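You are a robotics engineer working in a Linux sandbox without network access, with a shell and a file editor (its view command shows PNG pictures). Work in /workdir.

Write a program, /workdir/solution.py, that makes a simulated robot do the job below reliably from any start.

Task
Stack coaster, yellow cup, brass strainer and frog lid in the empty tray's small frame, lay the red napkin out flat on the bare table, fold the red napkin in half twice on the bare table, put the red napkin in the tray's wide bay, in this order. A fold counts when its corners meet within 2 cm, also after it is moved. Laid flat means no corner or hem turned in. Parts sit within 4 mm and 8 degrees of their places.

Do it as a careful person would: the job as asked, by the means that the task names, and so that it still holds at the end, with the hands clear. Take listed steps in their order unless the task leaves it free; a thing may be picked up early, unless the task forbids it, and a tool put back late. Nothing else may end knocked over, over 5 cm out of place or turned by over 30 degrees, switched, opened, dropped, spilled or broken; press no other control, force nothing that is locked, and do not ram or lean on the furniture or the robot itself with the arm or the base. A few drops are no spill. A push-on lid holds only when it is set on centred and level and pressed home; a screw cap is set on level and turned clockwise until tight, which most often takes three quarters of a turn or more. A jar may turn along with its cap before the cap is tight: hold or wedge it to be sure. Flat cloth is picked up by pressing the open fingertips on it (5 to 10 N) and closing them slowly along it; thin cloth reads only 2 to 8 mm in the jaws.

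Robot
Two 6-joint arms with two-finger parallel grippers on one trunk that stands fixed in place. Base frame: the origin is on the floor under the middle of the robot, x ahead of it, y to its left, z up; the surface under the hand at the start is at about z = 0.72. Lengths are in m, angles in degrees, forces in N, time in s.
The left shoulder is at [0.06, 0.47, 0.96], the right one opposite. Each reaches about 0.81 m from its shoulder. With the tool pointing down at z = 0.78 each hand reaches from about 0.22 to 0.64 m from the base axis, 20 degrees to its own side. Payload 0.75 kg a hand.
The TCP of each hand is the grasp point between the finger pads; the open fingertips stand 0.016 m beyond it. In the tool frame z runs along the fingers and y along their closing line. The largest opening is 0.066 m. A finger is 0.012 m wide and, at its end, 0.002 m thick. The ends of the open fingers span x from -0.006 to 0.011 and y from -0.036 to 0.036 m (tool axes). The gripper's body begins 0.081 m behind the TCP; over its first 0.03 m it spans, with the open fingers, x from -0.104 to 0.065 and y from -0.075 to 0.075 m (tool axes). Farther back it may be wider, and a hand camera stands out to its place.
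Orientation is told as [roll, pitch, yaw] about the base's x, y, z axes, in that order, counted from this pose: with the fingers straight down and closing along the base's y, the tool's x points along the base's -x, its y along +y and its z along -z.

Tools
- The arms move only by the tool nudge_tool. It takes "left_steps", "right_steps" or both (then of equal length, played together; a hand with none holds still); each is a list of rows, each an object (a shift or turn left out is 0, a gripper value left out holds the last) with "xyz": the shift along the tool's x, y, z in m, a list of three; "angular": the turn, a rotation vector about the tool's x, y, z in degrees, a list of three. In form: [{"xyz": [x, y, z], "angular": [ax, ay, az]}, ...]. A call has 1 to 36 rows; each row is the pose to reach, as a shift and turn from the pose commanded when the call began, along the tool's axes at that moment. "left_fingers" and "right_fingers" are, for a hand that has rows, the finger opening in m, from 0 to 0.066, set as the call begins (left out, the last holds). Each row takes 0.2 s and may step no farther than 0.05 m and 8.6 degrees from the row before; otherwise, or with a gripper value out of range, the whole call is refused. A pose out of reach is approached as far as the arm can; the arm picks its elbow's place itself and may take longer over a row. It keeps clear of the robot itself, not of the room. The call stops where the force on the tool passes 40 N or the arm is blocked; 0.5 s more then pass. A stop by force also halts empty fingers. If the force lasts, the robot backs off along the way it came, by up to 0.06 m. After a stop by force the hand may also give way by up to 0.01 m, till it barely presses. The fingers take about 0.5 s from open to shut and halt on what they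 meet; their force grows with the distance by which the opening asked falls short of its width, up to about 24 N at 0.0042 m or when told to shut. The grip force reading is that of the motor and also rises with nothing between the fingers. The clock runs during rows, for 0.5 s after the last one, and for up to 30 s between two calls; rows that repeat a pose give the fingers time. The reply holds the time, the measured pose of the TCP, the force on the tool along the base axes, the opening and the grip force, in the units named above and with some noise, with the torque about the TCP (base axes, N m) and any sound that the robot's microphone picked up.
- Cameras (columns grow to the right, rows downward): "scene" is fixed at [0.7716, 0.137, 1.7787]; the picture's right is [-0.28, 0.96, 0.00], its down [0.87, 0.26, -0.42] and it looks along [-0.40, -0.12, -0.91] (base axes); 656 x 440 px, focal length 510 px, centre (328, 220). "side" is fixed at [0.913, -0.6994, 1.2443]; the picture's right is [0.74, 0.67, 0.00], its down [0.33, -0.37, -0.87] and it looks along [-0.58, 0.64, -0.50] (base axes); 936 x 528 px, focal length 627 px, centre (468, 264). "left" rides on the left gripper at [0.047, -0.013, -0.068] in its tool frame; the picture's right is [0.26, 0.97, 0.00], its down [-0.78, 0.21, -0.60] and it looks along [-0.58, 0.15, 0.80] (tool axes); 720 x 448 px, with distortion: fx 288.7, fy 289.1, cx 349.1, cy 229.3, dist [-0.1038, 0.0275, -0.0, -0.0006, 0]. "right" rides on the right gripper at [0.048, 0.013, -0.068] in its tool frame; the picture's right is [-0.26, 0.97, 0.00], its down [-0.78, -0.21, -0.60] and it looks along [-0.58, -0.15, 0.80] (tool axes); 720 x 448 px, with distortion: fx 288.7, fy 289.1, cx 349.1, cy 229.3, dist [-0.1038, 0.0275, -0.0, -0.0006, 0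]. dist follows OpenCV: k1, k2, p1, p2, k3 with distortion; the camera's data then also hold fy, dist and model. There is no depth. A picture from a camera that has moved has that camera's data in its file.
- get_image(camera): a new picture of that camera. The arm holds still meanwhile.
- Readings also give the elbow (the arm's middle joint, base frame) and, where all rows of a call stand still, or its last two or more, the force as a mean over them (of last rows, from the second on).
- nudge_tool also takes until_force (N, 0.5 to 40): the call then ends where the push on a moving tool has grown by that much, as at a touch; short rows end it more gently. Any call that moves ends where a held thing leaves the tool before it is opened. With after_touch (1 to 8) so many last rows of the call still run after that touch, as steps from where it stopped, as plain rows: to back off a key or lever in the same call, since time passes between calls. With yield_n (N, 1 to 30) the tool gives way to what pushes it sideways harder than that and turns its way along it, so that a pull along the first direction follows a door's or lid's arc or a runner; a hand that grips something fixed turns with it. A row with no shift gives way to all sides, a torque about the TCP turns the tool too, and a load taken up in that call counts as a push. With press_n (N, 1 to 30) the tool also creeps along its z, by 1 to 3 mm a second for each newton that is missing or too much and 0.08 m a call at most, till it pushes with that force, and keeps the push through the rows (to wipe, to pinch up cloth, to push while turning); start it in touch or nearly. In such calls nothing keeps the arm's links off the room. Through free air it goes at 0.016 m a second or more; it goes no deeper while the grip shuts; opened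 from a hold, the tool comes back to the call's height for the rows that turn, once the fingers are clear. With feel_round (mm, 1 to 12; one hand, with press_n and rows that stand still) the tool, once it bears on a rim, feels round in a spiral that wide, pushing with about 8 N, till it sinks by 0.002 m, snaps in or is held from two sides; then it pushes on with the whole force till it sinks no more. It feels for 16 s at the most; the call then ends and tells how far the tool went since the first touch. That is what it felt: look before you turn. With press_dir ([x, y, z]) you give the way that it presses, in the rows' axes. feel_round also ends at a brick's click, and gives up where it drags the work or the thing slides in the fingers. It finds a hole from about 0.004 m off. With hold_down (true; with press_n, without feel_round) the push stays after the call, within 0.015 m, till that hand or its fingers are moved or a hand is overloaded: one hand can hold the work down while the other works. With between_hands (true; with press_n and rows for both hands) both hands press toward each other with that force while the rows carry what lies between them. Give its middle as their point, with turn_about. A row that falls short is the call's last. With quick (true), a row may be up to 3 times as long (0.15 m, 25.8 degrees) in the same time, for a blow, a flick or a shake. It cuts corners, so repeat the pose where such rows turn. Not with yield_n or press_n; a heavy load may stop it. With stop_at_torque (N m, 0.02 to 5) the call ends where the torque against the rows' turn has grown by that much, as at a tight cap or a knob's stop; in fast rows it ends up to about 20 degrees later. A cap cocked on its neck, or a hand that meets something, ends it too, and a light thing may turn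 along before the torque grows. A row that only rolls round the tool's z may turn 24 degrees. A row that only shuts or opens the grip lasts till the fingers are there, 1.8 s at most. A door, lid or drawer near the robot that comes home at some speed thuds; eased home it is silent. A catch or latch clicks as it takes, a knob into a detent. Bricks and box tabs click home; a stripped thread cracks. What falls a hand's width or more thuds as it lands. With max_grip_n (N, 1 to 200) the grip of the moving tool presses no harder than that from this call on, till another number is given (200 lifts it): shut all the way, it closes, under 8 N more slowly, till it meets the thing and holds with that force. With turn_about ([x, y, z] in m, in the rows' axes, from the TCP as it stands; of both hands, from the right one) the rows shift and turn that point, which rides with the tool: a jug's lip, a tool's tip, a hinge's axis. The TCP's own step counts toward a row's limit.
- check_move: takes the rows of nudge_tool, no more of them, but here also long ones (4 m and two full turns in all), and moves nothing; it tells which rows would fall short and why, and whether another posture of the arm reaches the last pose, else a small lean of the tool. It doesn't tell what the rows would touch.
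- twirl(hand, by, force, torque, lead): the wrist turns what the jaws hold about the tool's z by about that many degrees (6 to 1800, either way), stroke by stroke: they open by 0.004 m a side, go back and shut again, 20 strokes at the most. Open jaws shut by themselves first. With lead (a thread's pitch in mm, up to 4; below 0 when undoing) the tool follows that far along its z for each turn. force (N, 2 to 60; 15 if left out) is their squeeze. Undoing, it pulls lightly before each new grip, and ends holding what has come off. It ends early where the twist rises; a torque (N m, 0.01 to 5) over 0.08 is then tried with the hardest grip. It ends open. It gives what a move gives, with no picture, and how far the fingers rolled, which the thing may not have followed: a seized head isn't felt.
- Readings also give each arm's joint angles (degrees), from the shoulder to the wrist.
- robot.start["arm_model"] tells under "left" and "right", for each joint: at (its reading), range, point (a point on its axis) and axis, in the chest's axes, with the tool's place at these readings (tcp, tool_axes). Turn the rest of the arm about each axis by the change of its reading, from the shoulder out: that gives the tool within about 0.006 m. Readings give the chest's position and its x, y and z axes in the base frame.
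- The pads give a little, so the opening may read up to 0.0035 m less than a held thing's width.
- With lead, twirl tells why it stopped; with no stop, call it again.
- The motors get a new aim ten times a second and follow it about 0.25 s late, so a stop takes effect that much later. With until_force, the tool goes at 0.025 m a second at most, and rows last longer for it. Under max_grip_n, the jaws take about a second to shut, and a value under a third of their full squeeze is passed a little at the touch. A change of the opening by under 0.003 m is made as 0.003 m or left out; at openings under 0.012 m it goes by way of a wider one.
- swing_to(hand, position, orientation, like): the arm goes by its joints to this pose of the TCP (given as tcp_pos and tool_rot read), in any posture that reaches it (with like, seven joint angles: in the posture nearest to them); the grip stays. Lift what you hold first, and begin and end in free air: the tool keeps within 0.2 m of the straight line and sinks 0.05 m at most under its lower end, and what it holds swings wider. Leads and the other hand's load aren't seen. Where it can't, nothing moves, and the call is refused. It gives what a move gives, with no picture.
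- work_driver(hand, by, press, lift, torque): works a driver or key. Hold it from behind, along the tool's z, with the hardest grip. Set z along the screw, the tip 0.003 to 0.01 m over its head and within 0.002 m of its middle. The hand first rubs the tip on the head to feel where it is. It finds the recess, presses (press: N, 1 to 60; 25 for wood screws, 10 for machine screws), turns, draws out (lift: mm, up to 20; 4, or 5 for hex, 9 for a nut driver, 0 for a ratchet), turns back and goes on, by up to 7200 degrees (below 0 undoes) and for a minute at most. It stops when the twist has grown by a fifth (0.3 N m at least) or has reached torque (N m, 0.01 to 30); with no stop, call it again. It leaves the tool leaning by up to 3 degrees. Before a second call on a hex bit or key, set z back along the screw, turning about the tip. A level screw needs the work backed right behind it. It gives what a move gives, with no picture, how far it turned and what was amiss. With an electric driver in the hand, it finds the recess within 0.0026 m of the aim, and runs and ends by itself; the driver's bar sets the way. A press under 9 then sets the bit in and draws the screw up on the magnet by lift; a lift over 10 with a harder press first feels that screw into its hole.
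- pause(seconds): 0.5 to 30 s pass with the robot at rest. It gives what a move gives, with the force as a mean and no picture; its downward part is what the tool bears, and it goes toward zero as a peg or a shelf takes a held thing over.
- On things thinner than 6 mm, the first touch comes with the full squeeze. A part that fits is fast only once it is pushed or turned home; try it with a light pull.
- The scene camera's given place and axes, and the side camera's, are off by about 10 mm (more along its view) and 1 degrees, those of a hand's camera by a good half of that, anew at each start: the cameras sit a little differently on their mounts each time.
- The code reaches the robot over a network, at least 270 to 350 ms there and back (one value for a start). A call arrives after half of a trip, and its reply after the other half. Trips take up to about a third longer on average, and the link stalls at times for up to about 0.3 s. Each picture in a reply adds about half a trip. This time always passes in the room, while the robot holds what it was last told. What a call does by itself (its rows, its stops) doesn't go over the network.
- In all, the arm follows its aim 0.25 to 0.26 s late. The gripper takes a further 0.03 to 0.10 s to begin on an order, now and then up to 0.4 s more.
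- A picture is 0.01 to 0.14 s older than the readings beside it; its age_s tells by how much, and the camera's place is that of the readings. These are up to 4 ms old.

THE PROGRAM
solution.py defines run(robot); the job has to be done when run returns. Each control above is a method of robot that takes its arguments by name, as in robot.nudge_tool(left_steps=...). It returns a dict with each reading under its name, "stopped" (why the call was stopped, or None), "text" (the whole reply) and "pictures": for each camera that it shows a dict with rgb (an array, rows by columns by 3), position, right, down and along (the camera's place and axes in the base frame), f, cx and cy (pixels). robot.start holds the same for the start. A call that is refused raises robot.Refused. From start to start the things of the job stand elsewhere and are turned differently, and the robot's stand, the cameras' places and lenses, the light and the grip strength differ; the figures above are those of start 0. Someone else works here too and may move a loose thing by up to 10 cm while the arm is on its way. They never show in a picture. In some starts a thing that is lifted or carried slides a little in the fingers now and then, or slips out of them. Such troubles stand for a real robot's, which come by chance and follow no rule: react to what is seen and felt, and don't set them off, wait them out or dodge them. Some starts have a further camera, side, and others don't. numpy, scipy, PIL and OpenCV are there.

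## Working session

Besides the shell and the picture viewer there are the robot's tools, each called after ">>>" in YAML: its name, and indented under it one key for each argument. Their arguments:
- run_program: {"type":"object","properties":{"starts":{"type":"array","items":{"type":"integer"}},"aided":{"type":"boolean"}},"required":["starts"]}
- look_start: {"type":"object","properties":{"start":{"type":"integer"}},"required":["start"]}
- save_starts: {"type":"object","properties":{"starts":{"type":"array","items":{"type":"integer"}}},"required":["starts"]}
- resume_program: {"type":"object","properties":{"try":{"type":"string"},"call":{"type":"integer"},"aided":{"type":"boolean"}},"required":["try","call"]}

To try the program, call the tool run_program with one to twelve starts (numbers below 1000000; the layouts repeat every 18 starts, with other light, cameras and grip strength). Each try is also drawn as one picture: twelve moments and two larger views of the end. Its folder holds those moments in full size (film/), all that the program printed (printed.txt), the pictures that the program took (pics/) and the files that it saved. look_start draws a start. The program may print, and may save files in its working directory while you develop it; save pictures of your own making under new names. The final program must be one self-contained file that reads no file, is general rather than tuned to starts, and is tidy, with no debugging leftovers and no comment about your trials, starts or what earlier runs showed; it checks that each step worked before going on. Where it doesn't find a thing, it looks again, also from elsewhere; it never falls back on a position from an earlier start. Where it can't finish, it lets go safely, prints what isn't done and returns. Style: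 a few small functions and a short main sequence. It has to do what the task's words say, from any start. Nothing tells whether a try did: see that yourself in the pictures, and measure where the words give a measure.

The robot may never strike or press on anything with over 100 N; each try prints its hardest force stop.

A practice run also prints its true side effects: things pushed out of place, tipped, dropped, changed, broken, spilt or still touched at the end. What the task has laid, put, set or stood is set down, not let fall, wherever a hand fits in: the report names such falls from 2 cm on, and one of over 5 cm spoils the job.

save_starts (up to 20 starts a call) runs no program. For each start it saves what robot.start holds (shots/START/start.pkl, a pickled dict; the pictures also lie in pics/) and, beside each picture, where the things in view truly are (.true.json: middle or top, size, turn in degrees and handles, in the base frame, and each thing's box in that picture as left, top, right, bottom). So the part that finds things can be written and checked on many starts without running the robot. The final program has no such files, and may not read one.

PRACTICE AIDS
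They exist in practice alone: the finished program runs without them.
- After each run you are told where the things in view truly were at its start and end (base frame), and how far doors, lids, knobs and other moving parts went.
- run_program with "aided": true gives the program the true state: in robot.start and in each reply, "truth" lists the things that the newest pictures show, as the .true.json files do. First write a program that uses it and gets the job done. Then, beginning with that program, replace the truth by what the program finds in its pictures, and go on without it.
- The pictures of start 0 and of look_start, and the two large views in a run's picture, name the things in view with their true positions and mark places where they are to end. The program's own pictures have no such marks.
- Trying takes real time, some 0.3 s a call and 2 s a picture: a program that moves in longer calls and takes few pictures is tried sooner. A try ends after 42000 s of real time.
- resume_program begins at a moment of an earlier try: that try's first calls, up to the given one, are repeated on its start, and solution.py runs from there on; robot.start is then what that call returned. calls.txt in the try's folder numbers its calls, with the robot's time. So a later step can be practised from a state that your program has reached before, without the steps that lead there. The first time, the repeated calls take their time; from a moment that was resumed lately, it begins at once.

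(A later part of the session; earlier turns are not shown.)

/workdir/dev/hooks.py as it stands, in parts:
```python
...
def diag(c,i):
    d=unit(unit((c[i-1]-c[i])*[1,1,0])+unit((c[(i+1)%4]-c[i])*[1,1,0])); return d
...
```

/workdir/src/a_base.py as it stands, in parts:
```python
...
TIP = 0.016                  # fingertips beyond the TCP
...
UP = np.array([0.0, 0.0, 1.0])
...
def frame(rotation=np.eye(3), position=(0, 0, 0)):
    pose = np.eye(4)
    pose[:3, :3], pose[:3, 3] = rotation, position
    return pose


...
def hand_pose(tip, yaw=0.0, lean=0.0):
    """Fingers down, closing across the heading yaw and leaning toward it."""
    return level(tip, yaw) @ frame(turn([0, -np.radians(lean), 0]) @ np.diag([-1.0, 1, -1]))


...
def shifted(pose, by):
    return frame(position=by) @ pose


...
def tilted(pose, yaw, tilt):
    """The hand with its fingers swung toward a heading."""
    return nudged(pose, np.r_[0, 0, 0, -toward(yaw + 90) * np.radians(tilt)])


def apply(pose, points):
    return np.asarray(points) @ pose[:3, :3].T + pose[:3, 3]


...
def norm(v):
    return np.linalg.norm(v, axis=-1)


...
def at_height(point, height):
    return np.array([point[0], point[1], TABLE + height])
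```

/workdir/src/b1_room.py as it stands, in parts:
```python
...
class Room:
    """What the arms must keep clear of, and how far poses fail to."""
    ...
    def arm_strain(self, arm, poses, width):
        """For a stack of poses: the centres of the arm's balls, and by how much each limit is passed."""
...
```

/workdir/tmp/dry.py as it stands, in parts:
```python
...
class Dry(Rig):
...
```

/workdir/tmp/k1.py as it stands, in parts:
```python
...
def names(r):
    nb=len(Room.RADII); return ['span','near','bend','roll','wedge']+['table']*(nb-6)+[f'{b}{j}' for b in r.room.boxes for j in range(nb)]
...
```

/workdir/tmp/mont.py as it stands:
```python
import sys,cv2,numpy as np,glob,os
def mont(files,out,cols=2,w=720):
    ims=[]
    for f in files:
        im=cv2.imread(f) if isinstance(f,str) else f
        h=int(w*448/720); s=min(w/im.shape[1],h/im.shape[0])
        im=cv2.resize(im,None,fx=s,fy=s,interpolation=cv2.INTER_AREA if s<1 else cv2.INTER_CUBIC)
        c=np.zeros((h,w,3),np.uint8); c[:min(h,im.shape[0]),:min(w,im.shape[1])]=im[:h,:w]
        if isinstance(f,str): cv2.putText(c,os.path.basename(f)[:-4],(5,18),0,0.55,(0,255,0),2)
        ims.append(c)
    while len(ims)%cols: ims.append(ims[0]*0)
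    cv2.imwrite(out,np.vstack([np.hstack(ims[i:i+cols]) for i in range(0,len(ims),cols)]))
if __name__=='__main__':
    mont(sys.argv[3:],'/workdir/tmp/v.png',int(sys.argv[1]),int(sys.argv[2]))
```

```bash
cd /workdir && cat tmp/dry3.py; grep -n -i "other arm" runs/*/dev.txt | cut -c1-200 | tail -20; cat dev/hooks.py | head -80
```

```text
import sys,os; sys.path.insert(0,'tmp')
import lib
from dry import *
class FO:
    def __init__(s,view,mid,half,h=0):
        s.mid=mid; e=CUR['end']; t=np.arange(0,.06,.001)[:,None]; s.rim=np.vstack([mid+t*e.axes[0],mid-t*e.axes[1]]); s.real=np.ones(len(s.rim),bool)
    def tip_near(s,p,*a,**k): return (p,0)
    def farthest(s,p,w): return p
    def fills(s,*a): return True
def show(P):
    z=P[:3,2]; return f'hd{heading(P[:3,1])-90:.0f} t{np.degrees(np.arccos(min(1,-z[2]))):.0f}>{heading(z):.0f}'
CUR={}; OUT=[]
def dbg(n,*a):
    if n=='end': CUR['end']=a[0]
    elif n in('pinched','raised','round','far','carry'): OUT.append((a[0] if n=='carry' else n)[:3]+' '+CUR['r'].stat()+(str([show(x.pose) for x in CUR['r'].arms]) if os.environ.get('S') else ''))
lib.Outline=FO; lib.DBG=dbg; lib.raised_corner=lambda v,end,h,l:end.at(-.008,-.003,.027)
def rect(x0,x1,y0,y1): return np.array([[x0,y1,TABLE],[x0,y0,TABLE],[x1,y0,TABLE],[x1,y1,TABLE]])
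lib.P.update(eval(os.environ.get('P','{}')))
for n in map(int,sys.argv[1:] or range(18)):
    r=CUR['r']=Dry(n); OUT.clear()
    for p in PARTS: p.put(seat(p)); mark(r.room,p)
    try:
        park(r); r.reset(); e=min(ends_near(r.room,.33,lib.P.get('y1',.045),SIDE/2+.012),key=lambda t:t[0])[1]; c=rect(e[0],e[0]+.138,e[1]-.138,e[1]+.138); OUT.append(str(e[:2]))
        end=take_end(r,c,1,.032); turn_over(r,end,c[3]); OUT.append('off '+r.stat()); y=r.right.tip[1]-.015; park(r); OUT.append('\n    y%.3f'%y); r.reset()
        class O:
            corners=lambda:rect(e[0],e[0]+.138,y-.138,y); fills=lambda *a:True
        lib.overview=lambda *a:O; stow(r); OUT.append('off '+r.stat())
    except Trouble as e: OUT.append(str(e)+r.stat())
    print(n,' | '.join(OUT))
runs/189_start77/dev.txt:29:#239 t=436.2 rt=144 9 {'right_fingers': 0.05} r:[0.362, -0.1214, 0.8978][32.6, -3.8, 13.3] F[6.6, 3.8, 1.2] w0.05 stopped in row 4 (right hand): the force on the tool passe
runs/189_start77/dev.txt:31:#240 t=437.8 rt=149 7 {'right_fingers': 0.05} r:[0.3991, -0.1056, 0.8959][40.5, -3.8, 3.2] F[6.4, 4.1, 0.9] w0.0499 stopped in row 5 (right hand): the force on the tool pas
runs/194_start77/dev.txt:63:#255 t=467.4 rt=95 18 {} l:[0.3372, -0.0618, 0.8258][-27.8, -10.4, 30.0] F[8.1, -13.1, -3.9] w0.0022 r:[0.4204, -0.0762, 0.8243][23.6, -25.2, -9.4] F[-8.5, -6.3, 3.7] w0.00
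runs/194_start77/dev.txt:66:#256 t=468.4 rt=99 3 {} l:[0.3374, -0.0528, 0.83][-29.5, -8.0, 33.7] F[8.5, -12.2, -3.3] w0.0022 r:[0.4199, -0.0751, 0.8243][23.6, -25.3, -9.3] F[-8.2, -5.6, 2.4] w0.002  [
runs/194_start77/dev.txt:69:#257 t=469.4 rt=103 3 {} l:[0.3377, -0.0457, 0.832][-30.7, -6.3, 36.2] F[8.1, -11.6, -4.7] w0.0022 r:[0.4199, -0.072, 0.8217][23.6, -25.1, -9.5] F[-8.5, -7.3, 4.0] w0.002  
runs/194_start77/dev.txt:76:#260 t=471.9 rt=117 6 {} l:[0.3401, -0.0212, 0.8159][-31.1, -0.5, 45.6] F[7.8, -11.1, -5.2] w0.0022 r:[0.4215, -0.0468, 0.7982][19.7, -26.2, -7.1] F[-8.3, -7.5, 3.8] w0.002
runs/194_start77/dev.txt:79:#261 t=473.0 rt=122 4 {} l:[0.3397, -0.0123, 0.806][-31.3, 0.6, 47.8] F[6.8, -8.0, -3.8] w0.0022 r:[0.4213, -0.0417, 0.7936][18.9, -26.2, -6.7] F[-8.3, -5.9, 4.2] w0.002  [
runs/195_start77/dev.txt:61:#254 t=465.6 rt=94 18 {} l:[0.3442, -0.0467, 0.8353][-29.4, -11.0, 30.6] F[7.3, -12.4, -4.3] w0.002 r:[0.425, -0.0607, 0.8342][24.3, -24.1, -8.0] F[-7.6, -7.5, 2.9] w0.0022
runs/195_start77/dev.txt:64:#255 t=466.6 rt=97 2 {} l:[0.3449, -0.0394, 0.8435][-30.6, -9.0, 33.5] F[5.7, -11.7, -4.0] w0.002 r:[0.4253, -0.0604, 0.8343][24.3, -24.2, -8.0] F[-5.4, -7.5, 2.8] w0.0022 
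runs/195_start77/dev.txt:67:#256 t=467.7 rt=100 2 {} l:[0.3433, -0.0327, 0.8358][-30.1, -8.3, 34.9] F[7.0, -10.3, -3.1] w0.002 r:[0.4238, -0.0565, 0.8312][24.2, -24.1, -7.9] F[-7.1, -8.2, 2.1] w0.0022
runs/195_start77/dev.txt:74:#259 t=469.7 rt=107 10 {} l:[0.3441, -0.0258, 0.8379][-30.8, -7.0, 37.1] F[6.2, -10.7, -4.8] w0.002 r:[0.4245, -0.0521, 0.8271][23.3, -24.2, -7.6] F[-7.5, -8.6, 2.7] w0.002
runs/196_start77/dev.txt:67:#257 t=469.3 rt=96 18 {} l:[0.3268, -0.0543, 0.8408][-28.8, -12.8, 27.2] F[4.9, -11.2, -3.1] w0.002 r:[0.4047, -0.0734, 0.8354][24.9, -22.5, -6.9] F[-5.4, -6.6, 2.3] w0.002
runs/196_start77/dev.txt:70:#258 t=470.3 rt=98 3 {} l:[0.3291, -0.0441, 0.848][-30.3, -10.5, 30.7] F[5.0, -11.1, -3.7] w0.002 r:[0.4055, -0.0723, 0.835][24.9, -22.6, -6.9] F[-5.8, -6.8, 3.8] w0.002  [
runs/196_start77/dev.txt:73:#259 t=471.8 rt=102 3 {} l:[0.3297, -0.0311, 0.8445][-31.6, -6.5, 35.8] F[5.4, -10.2, -4.1] w0.002 r:[0.406, -0.0515, 0.8231][24.1, -23.9, -6.6] F[-4.9, -8.5, 3.6] w0.002  
runs/196_start77/dev.txt:80:#262 t=474.3 rt=110 8 {} l:[0.3331, -0.0145, 0.8367][-32.0, -2.1, 42.5] F[4.3, -8.7, -4.3] w0.002 r:[0.407, -0.0388, 0.8113][21.7, -24.9, -6.2] F[-5.4, -8.2, 2.0] w0.002  [
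runs/196_start77/dev.txt:83:#263 t=475.3 rt=114 6 {} l:[0.3329, -0.0069, 0.8286][-32.4, -1.4, 46.2] F[3.0, -5.6, -0.2] w0.002 r:[0.4076, -0.037, 0.809][21.4, -24.7, -5.7] F[-5.2, -7.6, 2.9] w0.002  ['
runs/196_start77/dev.txt:86:#264 t=476.3 rt=117 5 {} l:[0.3317, 0.0016, 0.8207][-32.1, -1.0, 48.7] F[1.6, -2.9, 1.2] w0.002 r:[0.4078, -0.0333, 0.8041][20.4, -24.1, -5.5] F[-6.0, -8.8, 2.4] w0.002  ['
runs/196_start77/dev.txt:93:#267 t=478.9 rt=125 8 {} l:[0.3303, 0.0129, 0.7924][-31.8, 3.4, 58.8] F[-2.0, 6.0, 2.3] w0.002 r:[0.407, -0.0202, 0.7833][15.4, -24.8, -4.0] F[-4.9, -9.0, 2.6] w0.002  ['ri
runs/196_start77/dev.txt:96:#268 t=479.9 rt=128 4 {} l:[0.3331, 0.0157, 0.7823][-29.9, 6.0, 62.9] F[-1.9, 5.7, 3.2] w0.002 r:[0.4077, -0.0177, 0.778][14.4, -23.7, -4.3] F[-5.1, -9.8, 2.7] w0.002  ['ri
runs/196_start77/dev.txt:99:#269 t=481.0 rt=131 4 {} l:[0.3364, 0.0195, 0.7752][-28.5, 7.8, 66.2] F[-2.2, 5.1, 3.5] w0.002 r:[0.4076, -0.0144, 0.7727][12.8, -22.1, -3.8] F[-5.2, -9.1, 3.6] w0.002  ['r
# ---- dev hooks
import sys, re, pickle, os, time, builtins, traceback
np.set_printoptions(precision=4,suppress=True,linewidth=200)
T0=time.time(); LOGF=open('dev.txt','w')
def log(*a):
    print(*a,file=LOGF); LOGF.flush()
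class Spy:
    def __init__(s,robot):
        s.r=robot; s.start=robot.start; s.Refused=robot.Refused; s.n=0; s.T={}; s.last=robot.start; s.see(robot.start); s.pics=[]
    def see(s,r):
        for t in r.get('truth',[]) or []: s.T[t['name']]=t
    def nudge_tool(s,**k):
        s.n+=1; r=s.r.nudge_tool(**k); s.see(r); s.last=r
        hs=[h for h in ('left','right') if h+'_steps' in k]
        log(f"#{s.n} t={r['t']} rt={time.time()-T0:.0f}",len(k[hs[0]+'_steps']),{a:b for a,b in k.items() if 'steps' not in a},*[f"{h[0]}:{r[h+'_tcp_pos']}{r[h+'_tool_rot']} F{r[h+'_force']} w{r[h+'_grip_width']}" for h in hs],r['stopped'] or '',[l for l in r['text'].split('\n') if not re.match(r't:|(left|right)_(tcp_pos|tool_rot|force|torque|grip_width|grip_force|joint angles|elbow):|chest |stops so|\w+ joints allow',l)] or '')
        return r
    def get_image(s,**k):
        s.n+=1; r=s.r.get_image(**k); s.see(r); log(f'#{s.n} pic',k)
        s.pics.append((s.n,k['camera'],{a:b for a,b in s.last.items() if a not in('pictures','arm_model')},{a:b for a,b in r['pictures'][k['camera']].items() if a!='rgb'},r.get('truth')))
        return r
    def __getattr__(s,a):
        def f(**k):
            s.n+=1; r=getattr(s.r,a)(**k); log(f'#{s.n}',a,r['text'][:300] if a=='check_move' else ''); return r
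        return f
def load_cal(rig,run):
    for arm in rig.arms:
        p=pickle.load(open(f'/workdir/{run}/p2_{arm.side}.pkl','rb'))[0]
        arm.error=np.r_[p[:6],p[18:21],p[6:12]]
        arm.error[4]+=p[16]*0.0
def nap(R,*cams):
    for c in cams or ['scene']: R.get_image(camera=c)
    t=R.T['red napkin']; log('NAP',t['own_corners'],t['lies_open'],t['top_z']); return np.array(t['own_corners'])
JL=[]
_move=Rig.move
def _spy_move(self,*st,**k):
    pre={a:(a.joints.copy(),a.play.copy()) for a in st[0]}; ok=_move(self,*st,**k)
    for a,g in st[-1].items():
        log('   miss',a.side[0],((a.tip-g[:3,3])*1000).round(1))
    return ok
Rig.move=_spy_move
def devrig(robot,run='runs/003_start0',start=0):
    R=Spy(robot)
    if 'arm_model' not in R.start:
        log('no arm model'); R.start=dict(R.start); R.start['arm_model']=pickle.load(open(f'/workdir/shots/{start}/start.pkl','rb'))['arm_model']
    rig=Rig(R)
    if run: load_cal(rig,run)
    import glob,json
    T={t['name']:t for f in glob.glob(f'/workdir/shots/{start}/pics/*.true.json') for t in json.load(open(f))['things']}
    t=np.array(T['guest tray']['centre']); d=T['bamboo dish']; room=rig.room
    room.put('tray',t,[.095,.14,.008]); room.put('stack',[t[0],t[1]-.0915,.775],[.026,.026,.055])
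    room.put('dish',d['centre'],[.086,.086,.011],d['yaw']); room.put('crate',[t[0]+.115+.2,t[1]+.04+.2,.875],[.2,.2,.155])
    return R,rig
def diag(c,i):
    d=unit(unit((c[i-1]-c[i])*[1,1,0])+unit((c[(i+1)%4]-c[i])*[1,1,0])); return d
def sides(c): return (norm((c-np.roll(c,-1,0))[:,:2])*1000).round(), (norm((c-np.roll(c,2,0))[:2,:2])*1000).round()
def hview(R,arm): return View(R.get_image(camera=arm.side)['pictures'][arm.side],arm)
def redpts(v,h=.002):
    t=v.tints-v.mount.wood; m=((t[...,0]-t[...,1]>.3)&(v.rgb[...,0]>50)&(t[...,1]<.05)).astype(np.uint8); m=cv2.morphologyEx(m,cv2.MORPH_OPEN,np.ones((3,3)))
    cs=cv2.findContours(m,cv2.RETR_EXTERNAL,cv2.CHAIN_APPROX_NONE)[0]
    return v.ground(max(cs,key=cv2.contourArea)[:,0],h)
def popq():
    L=open('/workdir/dev/q.txt').read().strip().split('\n'); open('/workdir/dev/q.txt','w').write('\n'.join(L[1:])+'\n'); log('RES Q',L[0]); return eval(L[0])
EDGE=.011; FLOOR={'left':.0005,'right':.005}
def cpose(p,yaw,lean):
    g=hand_pose(np.zeros(3),yaw,lean); return shifted(g,np.array(p)-apply(g,[EDGE,0,0]))
def spose(a,corner,yaw,lean,bite,z=0):
    for le in np.arange(lean,61,2.):
        inn=min(.017,.003/np.tan(np.radians(max(le,1))))
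        g=cpose(at_height(np.array([corner[0],corner[1],0])+toward(yaw)*(bite-inn),FLOOR[a.side]+z),yaw,le)
        if norm(apply(g,[0,0,-.216])-a.shoulder)<.572: return g
    log('RES FAR',a.side,corner,yaw,z); return g
def up(G,z): return {a:shifted(g,UP*z) for a,g in G.items()}
def dsweep(R,rig,G,w=.05,press=6,pic=False,**k):
    rig.move(up(G,.06),up(G,.02),grip=w); rig.move(up(G,-.001),speed=.05,free=False)
    for a,g in G.items():
        d0=(a.tip-g[:3,3])*1000
        rig.press(a,press,3); d1=(a.tip-g[:3,3])*1000
        if pic: R.get_image(camera=a.side)
        rig.press(a,press,2,0)
        log('RES sweep',a.side,d0.round(),d1.round(),((a.tip-g[:3,3])*1000).round(),'w',a.width)
```

```bash
cd /workdir && cat tmp/lib.py | head -40; cat tmp/dry.py | head -50; cat > tmp/guard.py <<'E'
import sys,re,glob; sys.path.insert(0,'tmp')
from lib import *
from dry import Dry
r=Dry(5)
for f in sorted(glob.glob('runs/1[0-9][0-9]_*/dev.txt')):
    for l in open(f):
        if 'other arm' not in l: continue
        m=re.findall(r'([lr]):(\[[^\]]*\])(\[[^\]]*\]) F\[[^\]]*\] w([\d.]+)',l)
        if len(m)<2: continue
        B=[];PP=[]
        for (h,p,o,w),a in zip(m,r.arms):
            P_=frame(Rotation.from_euler('xyz',eval(o),degrees=True).as_matrix()@np.diag([-1.,1,-1]),eval(p))@frame(position=UP*TIP); PP.append(P_)
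            B.append(r.room.arm_strain(a,P_[None],float(w))[0][0])
        d=norm(B[0][:,None]-B[1][None])-Room.RADII-Room.RADII[:,None]
        i,j=np.unravel_index(d.argmin(),d.shape)
        nm=lambda i:Room.BALLS[i,:4].tolist() if i<len(Room.BALLS) else i
        print(f[5:8],l[:5],round(d.min()*1000),nm(i),nm(j),'tips',round(norm(PP[0][:3,3]-PP[1][:3,3])*1000), re.findall(r"\['(.*)",l)[0][:110])
E
python3 tmp/guard.py | tail -40
```

```text
import sys; sys.path.insert(0,"/workdir/tmp")
import pickle,sys,json,glob,time
for f in sorted(glob.glob('/workdir/src/*.py')): exec(compile(open(f).read(),f,'exec'))
np.set_printoptions(precision=3,suppress=True,linewidth=200)
def truth(n):
    T={}
    for f in glob.glob(f'/workdir/shots/{n}/pics/*.true.json'):
        for t in json.load(open(f))['things']: T[t['name']]=t
    if 'guest tray' not in T: b=T["tray's wide bay"]['top']; T['guest tray']=dict(centre=[b[0],b[1]-.044,.728],yaw=-90.,foot_top_z=[.72,.736])
    return T
def startof(n): return pickle.load(open(f'/workdir/shots/{n}/start.pkl','rb'))
def furnish_true(room,T):
    t=np.array(T['guest tray']['centre']); d=T['bamboo dish']
    room.put('tray',t,[.095,.14,.008]); room.put('stack',[t[0],t[1]-.0915,.775],[.026,.026,.055])
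    room.put('dish',d['centre'],[.086,.086,.011],d['yaw']); room.put('crate',[t[0]+.115+.2,t[1]+.04+.2,.875],[.2,.2,.155])
NAMES={'guest tray':TRAY,'bamboo dish':DISH,'wooden coaster':COASTER,'yellow guest cup':CUP,'brass strainer':STRAINER,'frog lid':LID}
def tpose(t):
    return level([*t['centre'][:2],t['foot_top_z'][0] if 'foot_top_z' in t else TABLE],t['yaw']+90)
def draw(view,things,im=None,s=1):
    im=cv2.resize(view.rgb[...,::-1].copy(),None,fx=s,fy=s,interpolation=cv2.INTER_CUBIC) if im is None else im
    for th in things:
        p=view.project(apply(th.pose,th.hull))
        if np.abs(p).max()<3000: cv2.polylines(im,[cv2.convexHull(((p+.5)*s*16-8).astype(np.int32))],True,(0,255,0),1,cv2.LINE_AA,4)
    return im
from mont import mont
from PIL import Image
class Fake:
    def __init__(s,start): s.start=start
def loadrun(run):
    start,P=pickle.load(open(run+'/log.pkl','rb')); rig=Rig(Fake(start)); V=[]; T={t['name']:t for t in start.get('truth',[])}
    F=sorted([f for f in glob.glob(run+'/pics/*.png') if '/000_' not in f],key=lambda f:int(f.split('/')[-1].split('_')[0]))[-len(P):]
    for (n,cam,last,pic,tr),f in zip(P,F):
        for a in rig.arms: a.note(last)
        T.update({t['name']:t for t in tr or []})
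        m=rig.stand if cam=='scene' else getattr(rig,cam,None)
        if m is None: continue
        v=View({**pic,'rgb':np.array(Image.open(f).convert('RGB'))},m,[a for a in rig.arms if a is not m]); v.n=n; v.f=f; v.T=dict(T); V.append(v)
    return rig,V,T
def loadcal(run,state):
    """views with the calibration of a saved state; each view keeps both hands' poses"""
import sys,os; sys.path.insert(0,'tmp')
from lib import *
class Dry(Rig):
    def __init__(s,n):
        Rig.__init__(s,Fake(startof(n))); T=truth(n); s.reset()
        for k,th in NAMES.items():
            th.put(level([*T[k]['centre'][:2],TABLE],wrap(T[k]['yaw']+90,90 if th is DISH else 180)))
        mark(s.room,TRAY,DISH); s.room.edge=TRAY.place[0]-.128; s.room.put('crate',at_height(TRAY.place+[.344,.231,0],.155),[.203,.203,.158])
    def reset(s): s.j4=s.j6=s.miss=s.worst=0; s.j5=99
    def stat(s):
        r=f"{s.j4:.0f}/{s.j5:.0f}/{s.j6:.0f}"+(f" MISS{s.miss*1000:.0f}" if s.miss>.002 else '')+(f" S{s.worst*1000:.0f}" if s.worst>.003 else ''); s.reset(); return r
    def ease(s,*a,**k):
        e,w=Rig.ease(s,*a,**k); s.worst=max(s.worst,w)
        if w>.003 and not k.get('alone') and os.environ.get('V'):
            for i,g in enumerate(e):
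                G={**now(s.arms),**g}; P={x:p[None] for x,p in G.items()}; W={x:x.width for x in G}; t=s.room.strain(P,W)[0]
                if t.max()>.003:
                    nb=len(Room.RADII); names=['span','near','bend','roll','wedge']+['table']*(nb-6)+[f'{b}{j}' for b in s.room.boxes for j in range(nb)]
                    names=[x.side[0]+':'+n for x in G for n in names]+[f'arms{j}' for j in range(nb)]
                    print('   ',i,len(e),[(names[j],round(t[j]*1000)) for j in np.argsort(-t)[:3]],[(p[:3,3].round(3).tolist(),round(heading(p[:3,1])-90),round(np.degrees(np.arccos(-p[2,2]))),round(heading(p[:3,2]))) for p in G.values()])
        return e,w
    def move(s,*st,speed=.14,grip=None,**k):
        for g in fill([now(st[0]),*st],.02,4):
            for a,p in g.items():
                a.joints,m=a.solve(p,a.joints); d=np.degrees(a.joints); s.miss=max(s.miss,m); s.j4=max(s.j4,abs(d[3])); s.j5=min(s.j5,d[4]); s.j6=max(s.j6,abs(d[5]))
                if grip is not None: a.width=max(grip,.003)
        return True
    def stay(s,arms,rows=1,grip=None,**k):
        for a in arms:
            if grip is not None: a.width=.053 if k.get('max_grip_n')==22 else max(grip,.003)
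    def look(s,arm=None): return None
def still_there(*a): return True
def in_hand(*a): pass
if __name__=='__main__':
  import lib; lib.still_there=still_there; lib.in_hand=in_hand
  for n in map(int,sys.argv[1:] or range(18)):
    r=Dry(n); o=[]
    try:
        park(r); tour(r); o.append('tour '+r.stat()); mark(r.room,*PARTS)
        for p in PARTS:
            del r.room.boxes[p.name]; c,*plan=plan_grip(r,p,p.pose,seat(p))
            if c>=NO_WAY: o.append(p.name[:3]+' NOWAY'); p.put(seat(p))
            else: shift(r,p,seat(p),*plan); o.append(f"{p.name[:3]} {plan[0].side[0]}{plan[1]},{plan[2]:.0f},{plan[3]:.0f} "+r.stat())
            mark(r.room,p)
        park(r); r.reset()
        class O: middle=DISH.place
        lib.overview=lambda *a:O; draw_out(r,lay_site(r.room)); o.append('draw '+r.stat()+str(r.right.tip[:2].round(2)))
    except Trouble as e: o.append(str(e)+r.stat())
    print(n,' | '.join(o))
155 #250  4 [0.0, 0.0, -0.15, 0.04] [-0.085, 0.0, -0.125, 0.028] tips 100 left hand out of reach, approached as far as the arm can: row 4 (row 4: the arm would meet the other arm; shor
160 #334  2 [0.0, 0.0, -0.15, 0.04] [-0.085, 0.0, -0.125, 0.028] tips 72 right hand out of reach, approached as far as the arm can: row 10 (row 10: the arm would meet the other arm; s
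160 #335  5 [0.0, 0.0, -0.15, 0.04] [-0.085, 0.0, -0.125, 0.028] tips 71 right hand out of reach, approached as far as the arm can: row 1 (row 1: the arm would meet the other arm; sho
167 #464  -4 [0.0, 0.0, -0.15, 0.04] [-0.085, 0.0, -0.125, 0.028] tips 64 right hand out of reach, approached as far as the arm can: row 22 (row 22: the arm would meet the other arm; s
167 #465  -3 [0.0, 0.0, -0.15, 0.04] [-0.085, 0.0, -0.125, 0.028] tips 62 left hand out of reach, approached as far as the arm can: row 1 (row 1: the arm would meet the other arm; shor
167 #466  -12 [0.053, 0.012, -0.093, 0.016] [-0.085, 0.0, -0.125, 0.028] tips 61 left hand out of reach, approached as far as the arm can: row 1 (row 1: the arm would meet the other arm; shor
167 #467  -10 [0.053, 0.012, -0.093, 0.016] [-0.085, 0.0, -0.125, 0.028] tips 60 stopped in row 2 (left hand): the arm was blocked (arm near the other arm); the commanded pose is now the meas
167 #468  -7 [0.053, 0.012, -0.093, 0.016] [-0.085, 0.0, -0.125, 0.028] tips 62 left hand out of reach, approached as far as the arm can: row 1 (row 1: the arm would meet the other arm; shor
167 #469  -2 [0.0, 0.0, -0.15, 0.04] [-0.085, 0.0, -0.125, 0.028] tips 63 left hand out of reach, approached as far as the arm can: row 3 (row 3: the arm would meet the other arm; shor
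167 #514  6 [-0.05, 0.0, -0.125, 0.025] [-0.085, 0.0, -0.125, 0.028] tips 116 left hand out of reach, approached as far as the arm can: row 4 (row 4: the arm would meet the other arm; shor
167 #630  4 [-0.085, 0.0, -0.125, 0.028] [0.0, 0.0, -0.15, 0.04] tips 85 stopped in row 3 (left hand): the arm was blocked (arm near the other arm); the commanded pose is now the meas
194 #255  -4 [-0.015, -0.06, -0.11, 0.017] [0.0, 0.0, -0.15, 0.04] tips 85 right hand out of reach, approached as far as the arm can: row 15 (row 15: the arm would meet the other arm; s
194 #256  1 [-0.015, -0.06, -0.11, 0.017] [0.015, 0.06, -0.11, 0.017] tips 85 right hand out of reach, approached as far as the arm can: row 1 (row 1: the arm would meet the other arm; sho
194 #257  2 [-0.015, -0.06, -0.11, 0.017] [0.015, 0.06, -0.11, 0.017] tips 85 right hand out of reach, approached as far as the arm can: row 1 (row 1: the arm would meet the other arm; sho
194 #260  3 [0.015, -0.06, -0.11, 0.017] [0.0, 0.0, -0.15, 0.04] tips 86 right hand out of reach, approached as far as the arm can: row 3 (row 3: the arm would meet the other arm; sho
194 #261  2 [-0.015, -0.06, -0.11, 0.017] [0.015, 0.06, -0.11, 0.017] tips 86 right hand out of reach, approached as far as the arm can: row 1 (row 1: the arm would meet the other arm; sho
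195 #254  2 [-0.015, -0.06, -0.11, 0.017] [0.0, 0.0, -0.15, 0.04] tips 81 right hand out of reach, approached as far as the arm can: row 16 (row 16: the arm would meet the other arm; s
195 #255  3 [-0.015, -0.06, -0.11, 0.017] [0.015, 0.06, -0.11, 0.017] tips 82 right hand out of reach, approached as far as the arm can: row 1 (row 1: the arm would meet the other arm; sho
195 #256  -2 [-0.015, -0.06, -0.11, 0.017] [0.015, 0.06, -0.11, 0.017] tips 82 right hand out of reach, approached as far as the arm can: row 1 (row 1: the arm would meet the other arm; sho
195 #259  2 [-0.015, -0.06, -0.11, 0.017] [0.015, 0.06, -0.11, 0.017] tips 83 right hand out of reach, approached as far as the arm can: row 1 (row 1: the arm would meet the other arm; sho
196 #257  5 [-0.015, -0.06, -0.11, 0.017] [0.015, 0.06, -0.11, 0.017] tips 78 right hand out of reach, approached as far as the arm can: row 15 (row 15: the arm would meet the other arm; s
196 #258  4 [-0.015, -0.06, -0.11, 0.017] [0.015, 0.06, -0.11, 0.017] tips 79 right hand out of reach, approached as far as the arm can: row 1 (row 1: the arm would meet the other arm; sho
196 #259  6 [0.0, -0.0105, -0.08, 0.021] [0.015, 0.06, -0.11, 0.017] tips 80 right hand out of reach, approached as far as the arm can: row 3 (row 3: the arm would meet the other arm; sho
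196 #262  0 [0.0, -0.0105, -0.08, 0.021] [0.015, 0.06, -0.11, 0.017] tips 80 right hand out of reach, approached as far as the arm can: row 2 (row 2: the arm would meet the other arm; sho
196 #263  5 [0.0, -0.0105, -0.08, 0.021] [0.015, 0.06, -0.11, 0.017] tips 80 right hand out of reach, approached as far as the arm can: row 1 (row 1: the arm would meet the other arm; sho
196 #264  6 [-0.015, -0.06, -0.11, 0.017] [0.015, 0.06, -0.11, 0.017] tips 82 right hand out of reach, approached as far as the arm can: row 1 (row 1: the arm would meet the other arm; sho
196 #267  -1 [-0.015, -0.06, -0.11, 0.017] [0.015, 0.06, -0.11, 0.017] tips 81 right hand out of reach, approached as far as the arm can: row 3 (row 3: the arm would meet the other arm; sho
196 #268  -6 [-0.015, -0.06, -0.11, 0.017] [0.015, 0.06, -0.11, 0.017] tips 79 right hand out of reach, approached as far as the arm can: row 1 (row 1: the arm would meet the other arm; sho
196 #269  -8 [-0.015, -0.06, -0.11, 0.017] [0.015, 0.06, -0.11, 0.017] tips 76 right hand out of reach, approached as far as the arm can: row 1 (row 1: the arm would meet the other arm; sho
```

```bash
cd /workdir && cat dev/x24.py; grep ^RES runs/145_*/dev.txt | cut -c1-260; grep ^RES runs/195_*/dev.txt | tail -22 | cut -c1-260; ls runs/196_start77/pics | tail -8; cat src/d_survey.py | sed -n 1,60p
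```

```text
# tent 2, then hang by the centre alone
def inhand(rig,arm,name):
    c=tc(); p=arm.tip; log('RES',name,'z',mm([p[2]-TABLE]),'w',arm.width,[mm([*(q-p)[:2],q[2]-TABLE]) for q in c[HAS['o1']]],wide(c),show(arm.pose))
def side_tilt(tip,yaw,lean,tilt):
    return nudged(hand_pose(tip,yaw,lean),np.r_[0,0,0,-toward(90)*np.radians(tilt)])
def draw_down(rig, way, ends, pull=0.0):
    line = rig.left.tip - rig.right.tip; held=now(rig.arms); L,R_=rig.arms
    (ahead, height, tilt), yaw, end = way[0], heading(line) - 90, easiest_end(rig, held, way, ends)
    first, last = at_height(rig.right.tip + line / 2, height), end + [ahead, 0, height]
    rig.steer(lifted(held, .03), give=RIDGE, speed=0.08)
    rig.steer(lifted(held, height - .005), give=RIDGE, speed=0.08)
    rig.steer(*[carried(held, first + (last - first) * share ** 2+UP*.07*share, yaw * (1 - share), 0)
                for share in (.25, .5, .75, 1)], give=RIDGE, speed=0.1); inhand(rig,R_,'over')
    rig.steer({L:shifted(L.pose,[0,-.025,-.06])},speed=.08,give=HELD) if P.get('ease',0) else 0
    rig.stay([L],grip=.03); rig.steer({L:shifted(L.pose,[0,.05,.03])},give=FREE); park(rig,[L]); inhand(rig,R_,'alone')
    y=end[1]-.03; le=P.get('lean',-5); e=at_height([.31,y],0); HAS['end']=e
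    def st(a,h,t): return {R_:side_tilt(e+[a,0,h],90,le,t)}
    rig.steer(st(.25,.21,10),give=RIDGE,speed=.08); inhand(rig,R_,'hang')
    for a,h,t in ((.24,.175,15),(.19,.14,15),(.13,.11,20),(.06,.065,30),(0,.02,35)):
        rig.steer(st(a,h,t),give=RIDGE,speed=.06); inhand(rig,R_,'draw')
    rig.stay([R_], grip=.025)
    rig.steer({R_: shifted(R_.pose, [-.012, 0, .03])}, speed=0.05)
    rig.steer(lifted(now([R_]), .05), give=FREE); park(rig); top(rig.look(),e+[.08,0,0],.01,.13)
    return True
RES Q dict(stop='t2')
RES P {'stop': 't2'}
RES  overview 0.036 [137, 288] -1 0.91 [134, 275, 129, 275] (0.49, 0.739)
RES  ends 1 0 [[-140, -4], [140, 4]] [] rim [2] 125
RES  ends 2 3 [[-142, 2], [142, -2]] [[-139, 1, 1], [-138, 4, 7], [132, -15, 1], [141, -1, 5]] rim [-2] 124
RES  grips [ 5 35] [0, 101]
RES  before [133, 141, -138, -137]
RES pinch [3.4, 5.9] hand [-1, 6] z [0, -2] moved [-18, -34, 16, 30] now [116, 108, -121, -106]
RES over z [224] w 0.0028 [[-9, 81, 93], [-11, 111, 102], [11, 91, 93], [21, 101, 114]] 41 hd-266 t43>70
RES alone z [221] w 0.0028 [[-49, 0, 81], [-79, 0, 78], [-22, 21, 68], [-11, 43, 77]] 80 hd-266 t43>70
RES hang z [206] w 0.0028 [[1, 5, 59], [-26, 16, 45], [37, -11, 56], [37, 3, 66]] 69 hd79 t66>5
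RES draw z [172] w 0.0028 [[-4, 8, 23], [-29, 20, 10], [33, -10, 19], [34, 5, 28]] 69 hd83 t61>4
RES draw z [141] w 0.0028 [[16, 13, 0], [-15, 4, 3], [56, -14, 1], [50, 6, 1]] 73 hd87 t48>1
RES draw z [107] w 0.0028 [[70, 27, 1], [47, 7, 11], [91, -26, 1], [97, -2, 1]] 57 hd89 t34>-6
RES draw z [65] w 0.0028 [[126, 13, 8], [111, 3, 1], [139, -34, 1], [142, -11, 1]] 49 hd90 t31>-10
RES draw z [26] w 0.0028 [[138, 7, 16], [135, 6, 1], [154, -33, 1], [155, -13, 5]] 45 hd90 t31>-9
RES F2 1 45 43 [[-8, 16, 16], [-10, 14, 1], [9, -24, 1], [9, -5, 5]] [150, -4]
RES state t2 265
RES  overview 0.0192 [146, 155] -6 0.85 [130, 140, 138, 125] (0.28, 0.747)
RES end -1 [481, 18] -100 [[-4, 32, 1], [-9, 22, 1], [-8, 7, 1], [-7, 4, 1]]
RES  crease [-4, 156]
RES  pinched 0.0014 hd79 t26>3 [10, 128, 16] seen [-10, 1, 6] moved [[0, 0, 0], [0, 0, 0], [1, -1, 0], [1, 0, 0]]
RES  raised 0.0014 [31, 78, 121] seen [-10, 19, 5] true [[-4, 32, 1], [-9, 22, 4], [-8, 22, 3], [-7, 22, 8]] far [[0, 0, 0], [0, 0, 3]]
RES  raised 0.0014 [30, 77, 123] seen [-10, 19, 6] true [[-4, 31, 1], [-8, 22, 6], [-8, 21, 5], [-7, 22, 9]] far [[0, -1, 0], [1, 0, 5]]
RES  round hd57 t53>-102 [72, 53, 36] [0, -1, 1] bite [26, 20] true [[20, 18], [25, 18], [24, 19], [25, 15]] ear [14]
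RES  taken True [0.0022, 0.0014] [[-16, 18, -8], [-19, 9, -17], [-22, 4, -12], [-19, 1, -17]]
RES  carry both 0.002 hd-5 t19>-57 [78, -433, 160] [[46, 76, 137], [34, 79, 132], [-19, 3, -15], [-16, 1, -16]]
RES  carry alone 0.002 hd-6 t19>-56 [78, -431, 162] [[48, 74, 139], [37, 78, 136], [-21, 2, -13], [-16, -2, -15]]
RES  carry up 0.002 hd-12 t36>-15 [62, -432, 305] [[81, 22, 243], [86, 45, 239], [-21, 1, -14], [-16, -5, -16]]
RES  carry over 0.002 hd-135 t41>-134 [-78, 121, 296] [[86, 5, 237], [100, 28, 233], [-23, 6, -17], [-15, 2, -21]]
RES  carry lay 0.002 hd-133 t40>-137 [-97, 126, 201] [[95, -5, 183], [83, -15, 210], [-23, 5, -16], [-14, 2, -22]]
RES  carry lay 0.002 hd-129 t35>-131 [-67, 102, 137] [[42, -55, 141], [32, -63, 170], [-23, 6, -16], [-15, 2, -21]]
RES  carry lay 0.002 hd-120 t30>-120 [-23, 60, 98] [[32, -122, 102], [24, -131, 131], [-23, 6, -15], [-15, 4, -21]]
RES  carry lay 0.002 hd-90 t20>-91 [38, -4, 26] [[51, -152, 9], [20, -167, 15], [-23, 7, -15], [-16, 2, -20]]
RES  off [263, 450] [[8, 16, 1], [-8, -16, 6], [167, -45, 48], [162, -37, 50]] tip [160, -29, 26]
RES  off [263, 450] [[8, 16, 1], [-8, -16, 6], [172, -50, 38], [164, -44, 37]] tip [161, -29, 26]
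RES  off [263, 450] [[8, 16, 1], [-8, -16, 6], [192, -54, 7], [188, -46, 9]] tip [203, -28, 29]
RES  overview 0.0283 [153, 235] -11 0.79 [179, 145, 223, 112] (0.39, 0.76)
RES STOW 3D 202 xy 202 [[-87, 41, 1], [-102, 9, 6], [97, -29, 7], [93, -21, 9]] box [-153, -73] [89, 101] (0.39, 0.76)
RES Trouble the napkin has come unfolded
320_side.json
320_side.png
324_scene.json
324_scene.png
325_side.json
325_side.png
327_side.json
327_side.png


# ---------------------------------------------------------------- the survey

def park(rig, arms=None):
    """Takes the hands up and out of the scene camera's way."""
    goals = {arm: hand_pose([.16, .22 * side, .97], -70 * side) for arm, side in zip(rig.arms, (1, -1))
             if arm in (arms or rig.arms) and norm(arm.tip - [.16, .22 * side, .97]) > 0.03}
    if goals:
        rig.travel(goals, grip=OPEN)


def find_crate(view):
    """The corner of the tall yellow crate that is nearest to the work, or None."""
    red, yellow, light = np.moveaxis(view.tints - view.mount.wood, -1, 0)
    labels, _ = ndimage.label(ndimage.binary_opening((yellow - 1.5 * red + light.clip(0) / 2 > .4) & (view.clear > 0)))
    sizes = np.bincount(labels[labels > 0], minlength=1)
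    if sizes.max() < 1200:
        return None
    pixels = np.argwhere(labels == sizes.argmax())[:, ::-1]
    rim, foot = (np.percentile(view.ground(pixels, height), 0.2, axis=0) for height in (0.31, 0))
    return np.maximum(rim, foot - 0.012)


def find_edge(view):
    """How far ahead the table begins."""
    points = grid([TRAY.place[0] - .17, DISH.place[1] + .13], TRAY.place - [.085, .15, 0], .003)
    tints = np.median(view.from_above(points)[0], 1) * [3, 3, 1]
    return points[1 + norm(tints[2:] - tints[:-2]).argmax(), 0, 0] + .005


def mark(room, *things):
    """Tells the room where these things stand."""
    for thing in things:
        top = thing.hull[:, 2].max() + (0.025 if thing is LID else 0.002)
        room.put(thing.name, thing.place + UP * top / 2, [*thing.half, top / 2], thing.yaw)


def furnish(room, view, margin):
    """Tells the room where the table's edge, the tray, the dish and the crate are."""
    room.edge = find_edge(view)
    mark(room, TRAY, DISH)
    corner = find_crate(view)
    if corner is not None:
        room.put("crate", at_height(corner + 0.2, 0.155), np.array([.2, .2, .155]) + margin)


def find_parts(view, parts, low, high):
    """Puts each part where it matches best and no other has been found. Returns those found."""
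    view, found = copy.copy(view), []
    view.clear = view.clear.copy()
    for part in parts:
        pose, score = part.spot(view, low, high)
        if score > 0.55:
            part.put(pose)
            found.append(part)
            cv2.fillConvexPoly(view.clear, cv2.convexHull(view.project(apply(pose, part.hull)).astype(np.int32)), 0)
    return found
```

```bash
cd /workdir
cat > tmp/k5.py <<'E'
import sys,os; sys.path.insert(0,'tmp')
from dry import *
r=Dry(5); a=r.right; w=.055
nb=len(Room.RADII); names=['span','near','bend','roll','wedge']+[f'table{j}' for j in range(6,nb)]+[f'{b}{j}' for b in r.room.boxes for j in range(nb)]
for flip in (0,180):
 for x in (.30,.32,.34,.36):
  print('flip',flip,'x',x)
  for tilt in (45,50,55,60):
    o=[]
    for h in (0,10,20,30,40,50):
        pose=tilted(hand_pose([0,0,0],h+90+flip,0),h,tilt)
        tips=apply(pose,[[xx,s*(w/2+.002),0] for xx in(-.006,.011) for s in(-1,1)])
        g=shifted(pose,at_height([x-.008,0],0)-tips[tips[:,2].argmin()])
        ov=r.room.arm_strain(a,g[None],w)[1][0]; o.append(f'{h}:{ov.max()*1000:.0f}{names[ov.argmax()][:5]+names[ov.argmax()][-2:] if ov.max()>0 else ""}')
    print('  tilt',tilt,*o)
E
python3 tmp/k5.py; grep ^RES runs/16[89]_*/dev.txt runs/17[012]_*/dev.txt | grep -v -e 'RES P' | cut -c6-250 | head -60
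```

```text
flip 0 x 0.3
  tilt 45 0:32platf24 10:31platf24 20:29platf24 30:31platf22 40:34platf22 50:46wedgege
  tilt 50 0:42platf24 10:42platf24 20:42platf24 30:49platf22 40:42platf22 50:64wedgege
  tilt 55 0:54platf24 10:54platf24 20:54platf24 30:50platf24 40:50platf22 50:78wedgege
  tilt 60 0:66platf24 10:66platf24 20:66platf24 30:60platf24 40:57platf22 50:90wedgege
flip 0 x 0.32
  tilt 45 0:21platf24 10:19platf24 20:14platf24 30:11platf22 40:30wedgege 50:47wedgege
  tilt 50 0:38platf24 10:36platf24 20:29platf24 30:29platf22 40:40wedgege 50:66wedgege
  tilt 55 0:52platf24 10:49platf24 20:41platf24 30:39platf25 40:50wedgege 50:81wedgege
  tilt 60 0:63platf24 10:59platf24 20:53platf25 30:53platf25 40:59wedgege 50:94wedgege
flip 0 x 0.34
  tilt 45 0:7platf25 10:5platf25 20:1platf25 30:6wedgege 40:32wedgege 50:48wedgege
  tilt 50 0:24platf25 10:23platf25 20:19platf25 30:17platf25 40:43wedgege 50:68wedgege
  tilt 55 0:39platf25 10:39platf25 20:37platf25 30:27platf25 40:54wedgege 50:83wedgege
  tilt 60 0:53platf25 10:53platf25 20:53platf25 30:39platf25 40:64wedgege 50:97wedgege
flip 0 x 0.36
  tilt 45 0:-7 10:-9 20:-15 30:8wedgege 40:33wedgege 50:49wedgege
  tilt 50 0:12platf25 10:10platf25 20:3platf25 30:10wedgege 40:45wedgege 50:68wedgege
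  tilt 55 0:31platf25 10:28platf25 20:20platf25 30:24wedgege 40:57wedgege 50:83wedgege
  tilt 60 0:45platf25 10:42platf25 20:33platf25 30:31wedgege 40:68wedgege 50:99wedgege
flip 180 x 0.3
  tilt 45 0:94rollll 10:94rollll 20:104rollll 30:112rollll 40:119rollll 50:147rollll
  tilt 50 0:105rollll 10:108rollll 20:123rollll 30:135rollll 40:146rollll 50:171rollll
  tilt 55 0:114rollll 10:121rollll 20:138rollll 30:152rollll 40:164rollll 50:184rollll
  tilt 60 0:122rollll 10:131rollll 20:150rollll 30:165rollll 40:176rollll 50:193rollll
flip 180 x 0.32
  tilt 45 0:90rollll 10:90rollll 20:100rollll 30:108rollll 40:116rollll 50:147rollll
  tilt 50 0:101rollll 10:105rollll 20:120rollll 30:133rollll 40:145rollll 50:173rollll
  tilt 55 0:111rollll 10:119rollll 20:136rollll 30:151rollll 40:164rollll 50:186rollll
  tilt 60 0:120rollll 10:129rollll 20:149rollll 30:164rollll 40:176rollll 50:194rollll
flip 180 x 0.34
  tilt 45 0:86rollll 10:86rollll 20:96rollll 30:104rollll 40:112rollll 50:147rollll
  tilt 50 0:98rollll 10:102rollll 20:117rollll 30:131rollll 40:144rollll 50:175rollll
  tilt 55 0:108rollll 10:116rollll 20:134rollll 30:150rollll 40:164rollll 50:188rollll
  tilt 60 0:117rollll 10:127rollll 20:147rollll 30:164rollll 40:176rollll 50:196rollll
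flip 180 x 0.36
  tilt 45 0:81rollll 10:81rollll 20:90rollll 30:98rollll 40:107rollll 50:148rollll
  tilt 50 0:94rollll 10:98rollll 20:113rollll 30:128rollll 40:143rollll 50:178rollll
  tilt 55 0:105rollll 10:113rollll 20:132rollll 30:148rollll 40:164rollll 50:191rollll
  tilt 60 0:115rollll 10:125rollll 20:146rollll 30:163rollll 40:177rollll 50:198rollll
168_start77/dev.txt:RES Q dict(h=-125,tilt=61)
168_start77/dev.txt:RES corners [[-11, -6, 4], [0, 0, 12]]
168_start77/dev.txt:RES cams [(np.float64(-0.01085296761854146), 1, array([[-54.,  85.,  48.]])), (np.float64(0.004116105726909795), -1, array([[ -54.,   85., -132.]]))]
168_start77/dev.txt:RES hover [6, 10, 9] hd-34 t61>-125
168_start77/dev.txt:RES touch [6, 10, 9] hd-34 t61>-125 0.3
168_start77/dev.txt:RES half [-9, -2, 4] [10.2, -1.4, -7.0] [[0, 0, 0], [0, 0, 0]]
168_start77/dev.txt:RES slid [-15, -14, 4] [11.7, -1.7, -7.3] [[-5, -10, -2], [-1, -2, 10]]
168_start77/dev.txt:RES shut 0.0016 [[1, 44, 1], [-6, 0, -11]]
168_start77/dev.txt:RES up 0.0016 [[-3, 73, 23], [-5, 1, -11]]
169_start77/dev.txt:RES Q dict(h=-142,tilt=61,press=3,dz=-.001,lat=.006,depth=.028)
169_start77/dev.txt:RES corners [[-15, -1, 4], [-4, 5, 12]]
169_start77/dev.txt:RES cams [(np.float64(-0.004296605837315837), 1, array([[-46., 102.,  45.]])), (np.float64(-0.004296605837315837), -1, array([[ -46.,  102., -135.]]))]
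169_start77/dev.txt:RES hover [11, 6, 4] hd-232 t61>-142
169_start77/dev.txt:RES touch [11, 6, 3] hd-232 t61>-142 0.0
169_start77/dev.txt:RES half [1, 3, 1] [15.0, 1.0, -0.1] [[0, 0, 0], [0, 0, 0]]
169_start77/dev.txt:RES slid [-9, -6, 1] [12.6, 0.9, -0.2] [[0, 0, 0], [0, 0, 0]]
169_start77/dev.txt:RES shut 0.002 [[-6, -1, -19], [-1, 2, -36]]
169_start77/dev.txt:RES up 0.002 [[-5, -1, -18], [-1, 2, -36]]
170_start77/dev.txt:RES Q dict(h=-142,tilt=50,press=3,dz=0,lat=.003,depth=.022)
170_start77/dev.txt:RES corners [[-13, -4, 4], [-2, 2, 12]]
170_start77/dev.txt:RES cams [(np.float64(-0.0272695878751662), 1, array([[-39.,  90.,  47.]])), (np.float64(-0.024719976103650385), -1, array([[ -39.,   90., -133.]]))]
170_start77/dev.txt:RES hover [9, 8, 2] hd-52 t50>-141
170_start77/dev.txt:RES touch [9, 8, 1] hd-52 t50>-141 -0.5
170_start77/dev.txt:RES half [1, 7, 1] [13.2, -0.3, 0.2] [[0, 0, 0], [0, 0, 0]]
170_start77/dev.txt:RES slid [-8, 3, 1] [12.3, 3.4, 2.6] [[0, 0, 0], [0, 0, 1]]
170_start77/dev.txt:RES shut 0.002 [[2, 0, -12], [-5, -2, -31]]
170_start77/dev.txt:RES up 0.002 [[1, 1, -11], [-5, 0, -32]]
171_start77/dev.txt:RES Q dict(h=-142,tilt=55,press=3,dz=0,lat=.03,depth=.045,back=-.005)
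171_start77/dev.txt:RES corners [[-29, 18, 4], [-18, 24, 12]]
171_start77/dev.txt:RES cams [(np.float64(-0.005187578687820493), 1, array([[-44.,  96.,  43.]])), (np.float64(-0.005187578687820493), -1, array([[ -44.,   96., -137.]]))]
171_start77/dev.txt:RES hover [0, -4, 4] hd-232 t54>-142
171_start77/dev.txt:RES touch [-1, -4, 2] hd-232 t55>-141 0.4
171_start77/dev.txt:RES half [-11, -6, 2] [14.4, 1.2, 1.7] [[0, 0, 0], [0, 0, 0]]
171_start77/dev.txt:RES slid [-25, -21, 2] [3.7, -0.5, -0.5] [[0, 0, 4], [-5, -2, 11]]
171_start77/dev.txt:RES shut 0.002 [[-13, -27, -24], [-29, -6, -48]]
171_start77/dev.txt:RES up 0.002 [[-15, -27, -24], [-30, -9, -48]]
172_start77/dev.txt:RES Q dict(h=-142,tilt=61,press=3,dz=0,lat=-.035,depth=.055,back=-.02)
172_start77/dev.txt:RES corners [[11, -34, 4], [22, -28, 12]]
172_start77/dev.txt:RES cams [(np.float64(0.0063375205718389505), 1, array([[-45.,  93.,  54.]])), (np.float64(0.011179788051576784), -1, array([[ -45.,   93., -126.]]))]
172_start77/dev.txt:RES hover [-15, -11, 8] hd-51 t61>-141
172_start77/dev.txt:RES touch [-15, -11, 8] hd-51 t61>-141 0.0
172_start77/dev.txt:RES half [-33, -18, 7] [6.1, 1.1, -3.0] [[0, 1, 0], [0, 1, 0]]
172_start77/dev.txt:RES slid [-45, -29, 6] [11.2, -1.4, -4.1] [[-1, 9, 0], [-1, 9, 0]]
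172_start77/dev.txt:RES shut 0.0 [[-29, 74, -35], [-31, 76, -50]]
172_start77/dev.txt:RES up 0.0 [[-33, 103, -15], [-35, 105, -30]]
```

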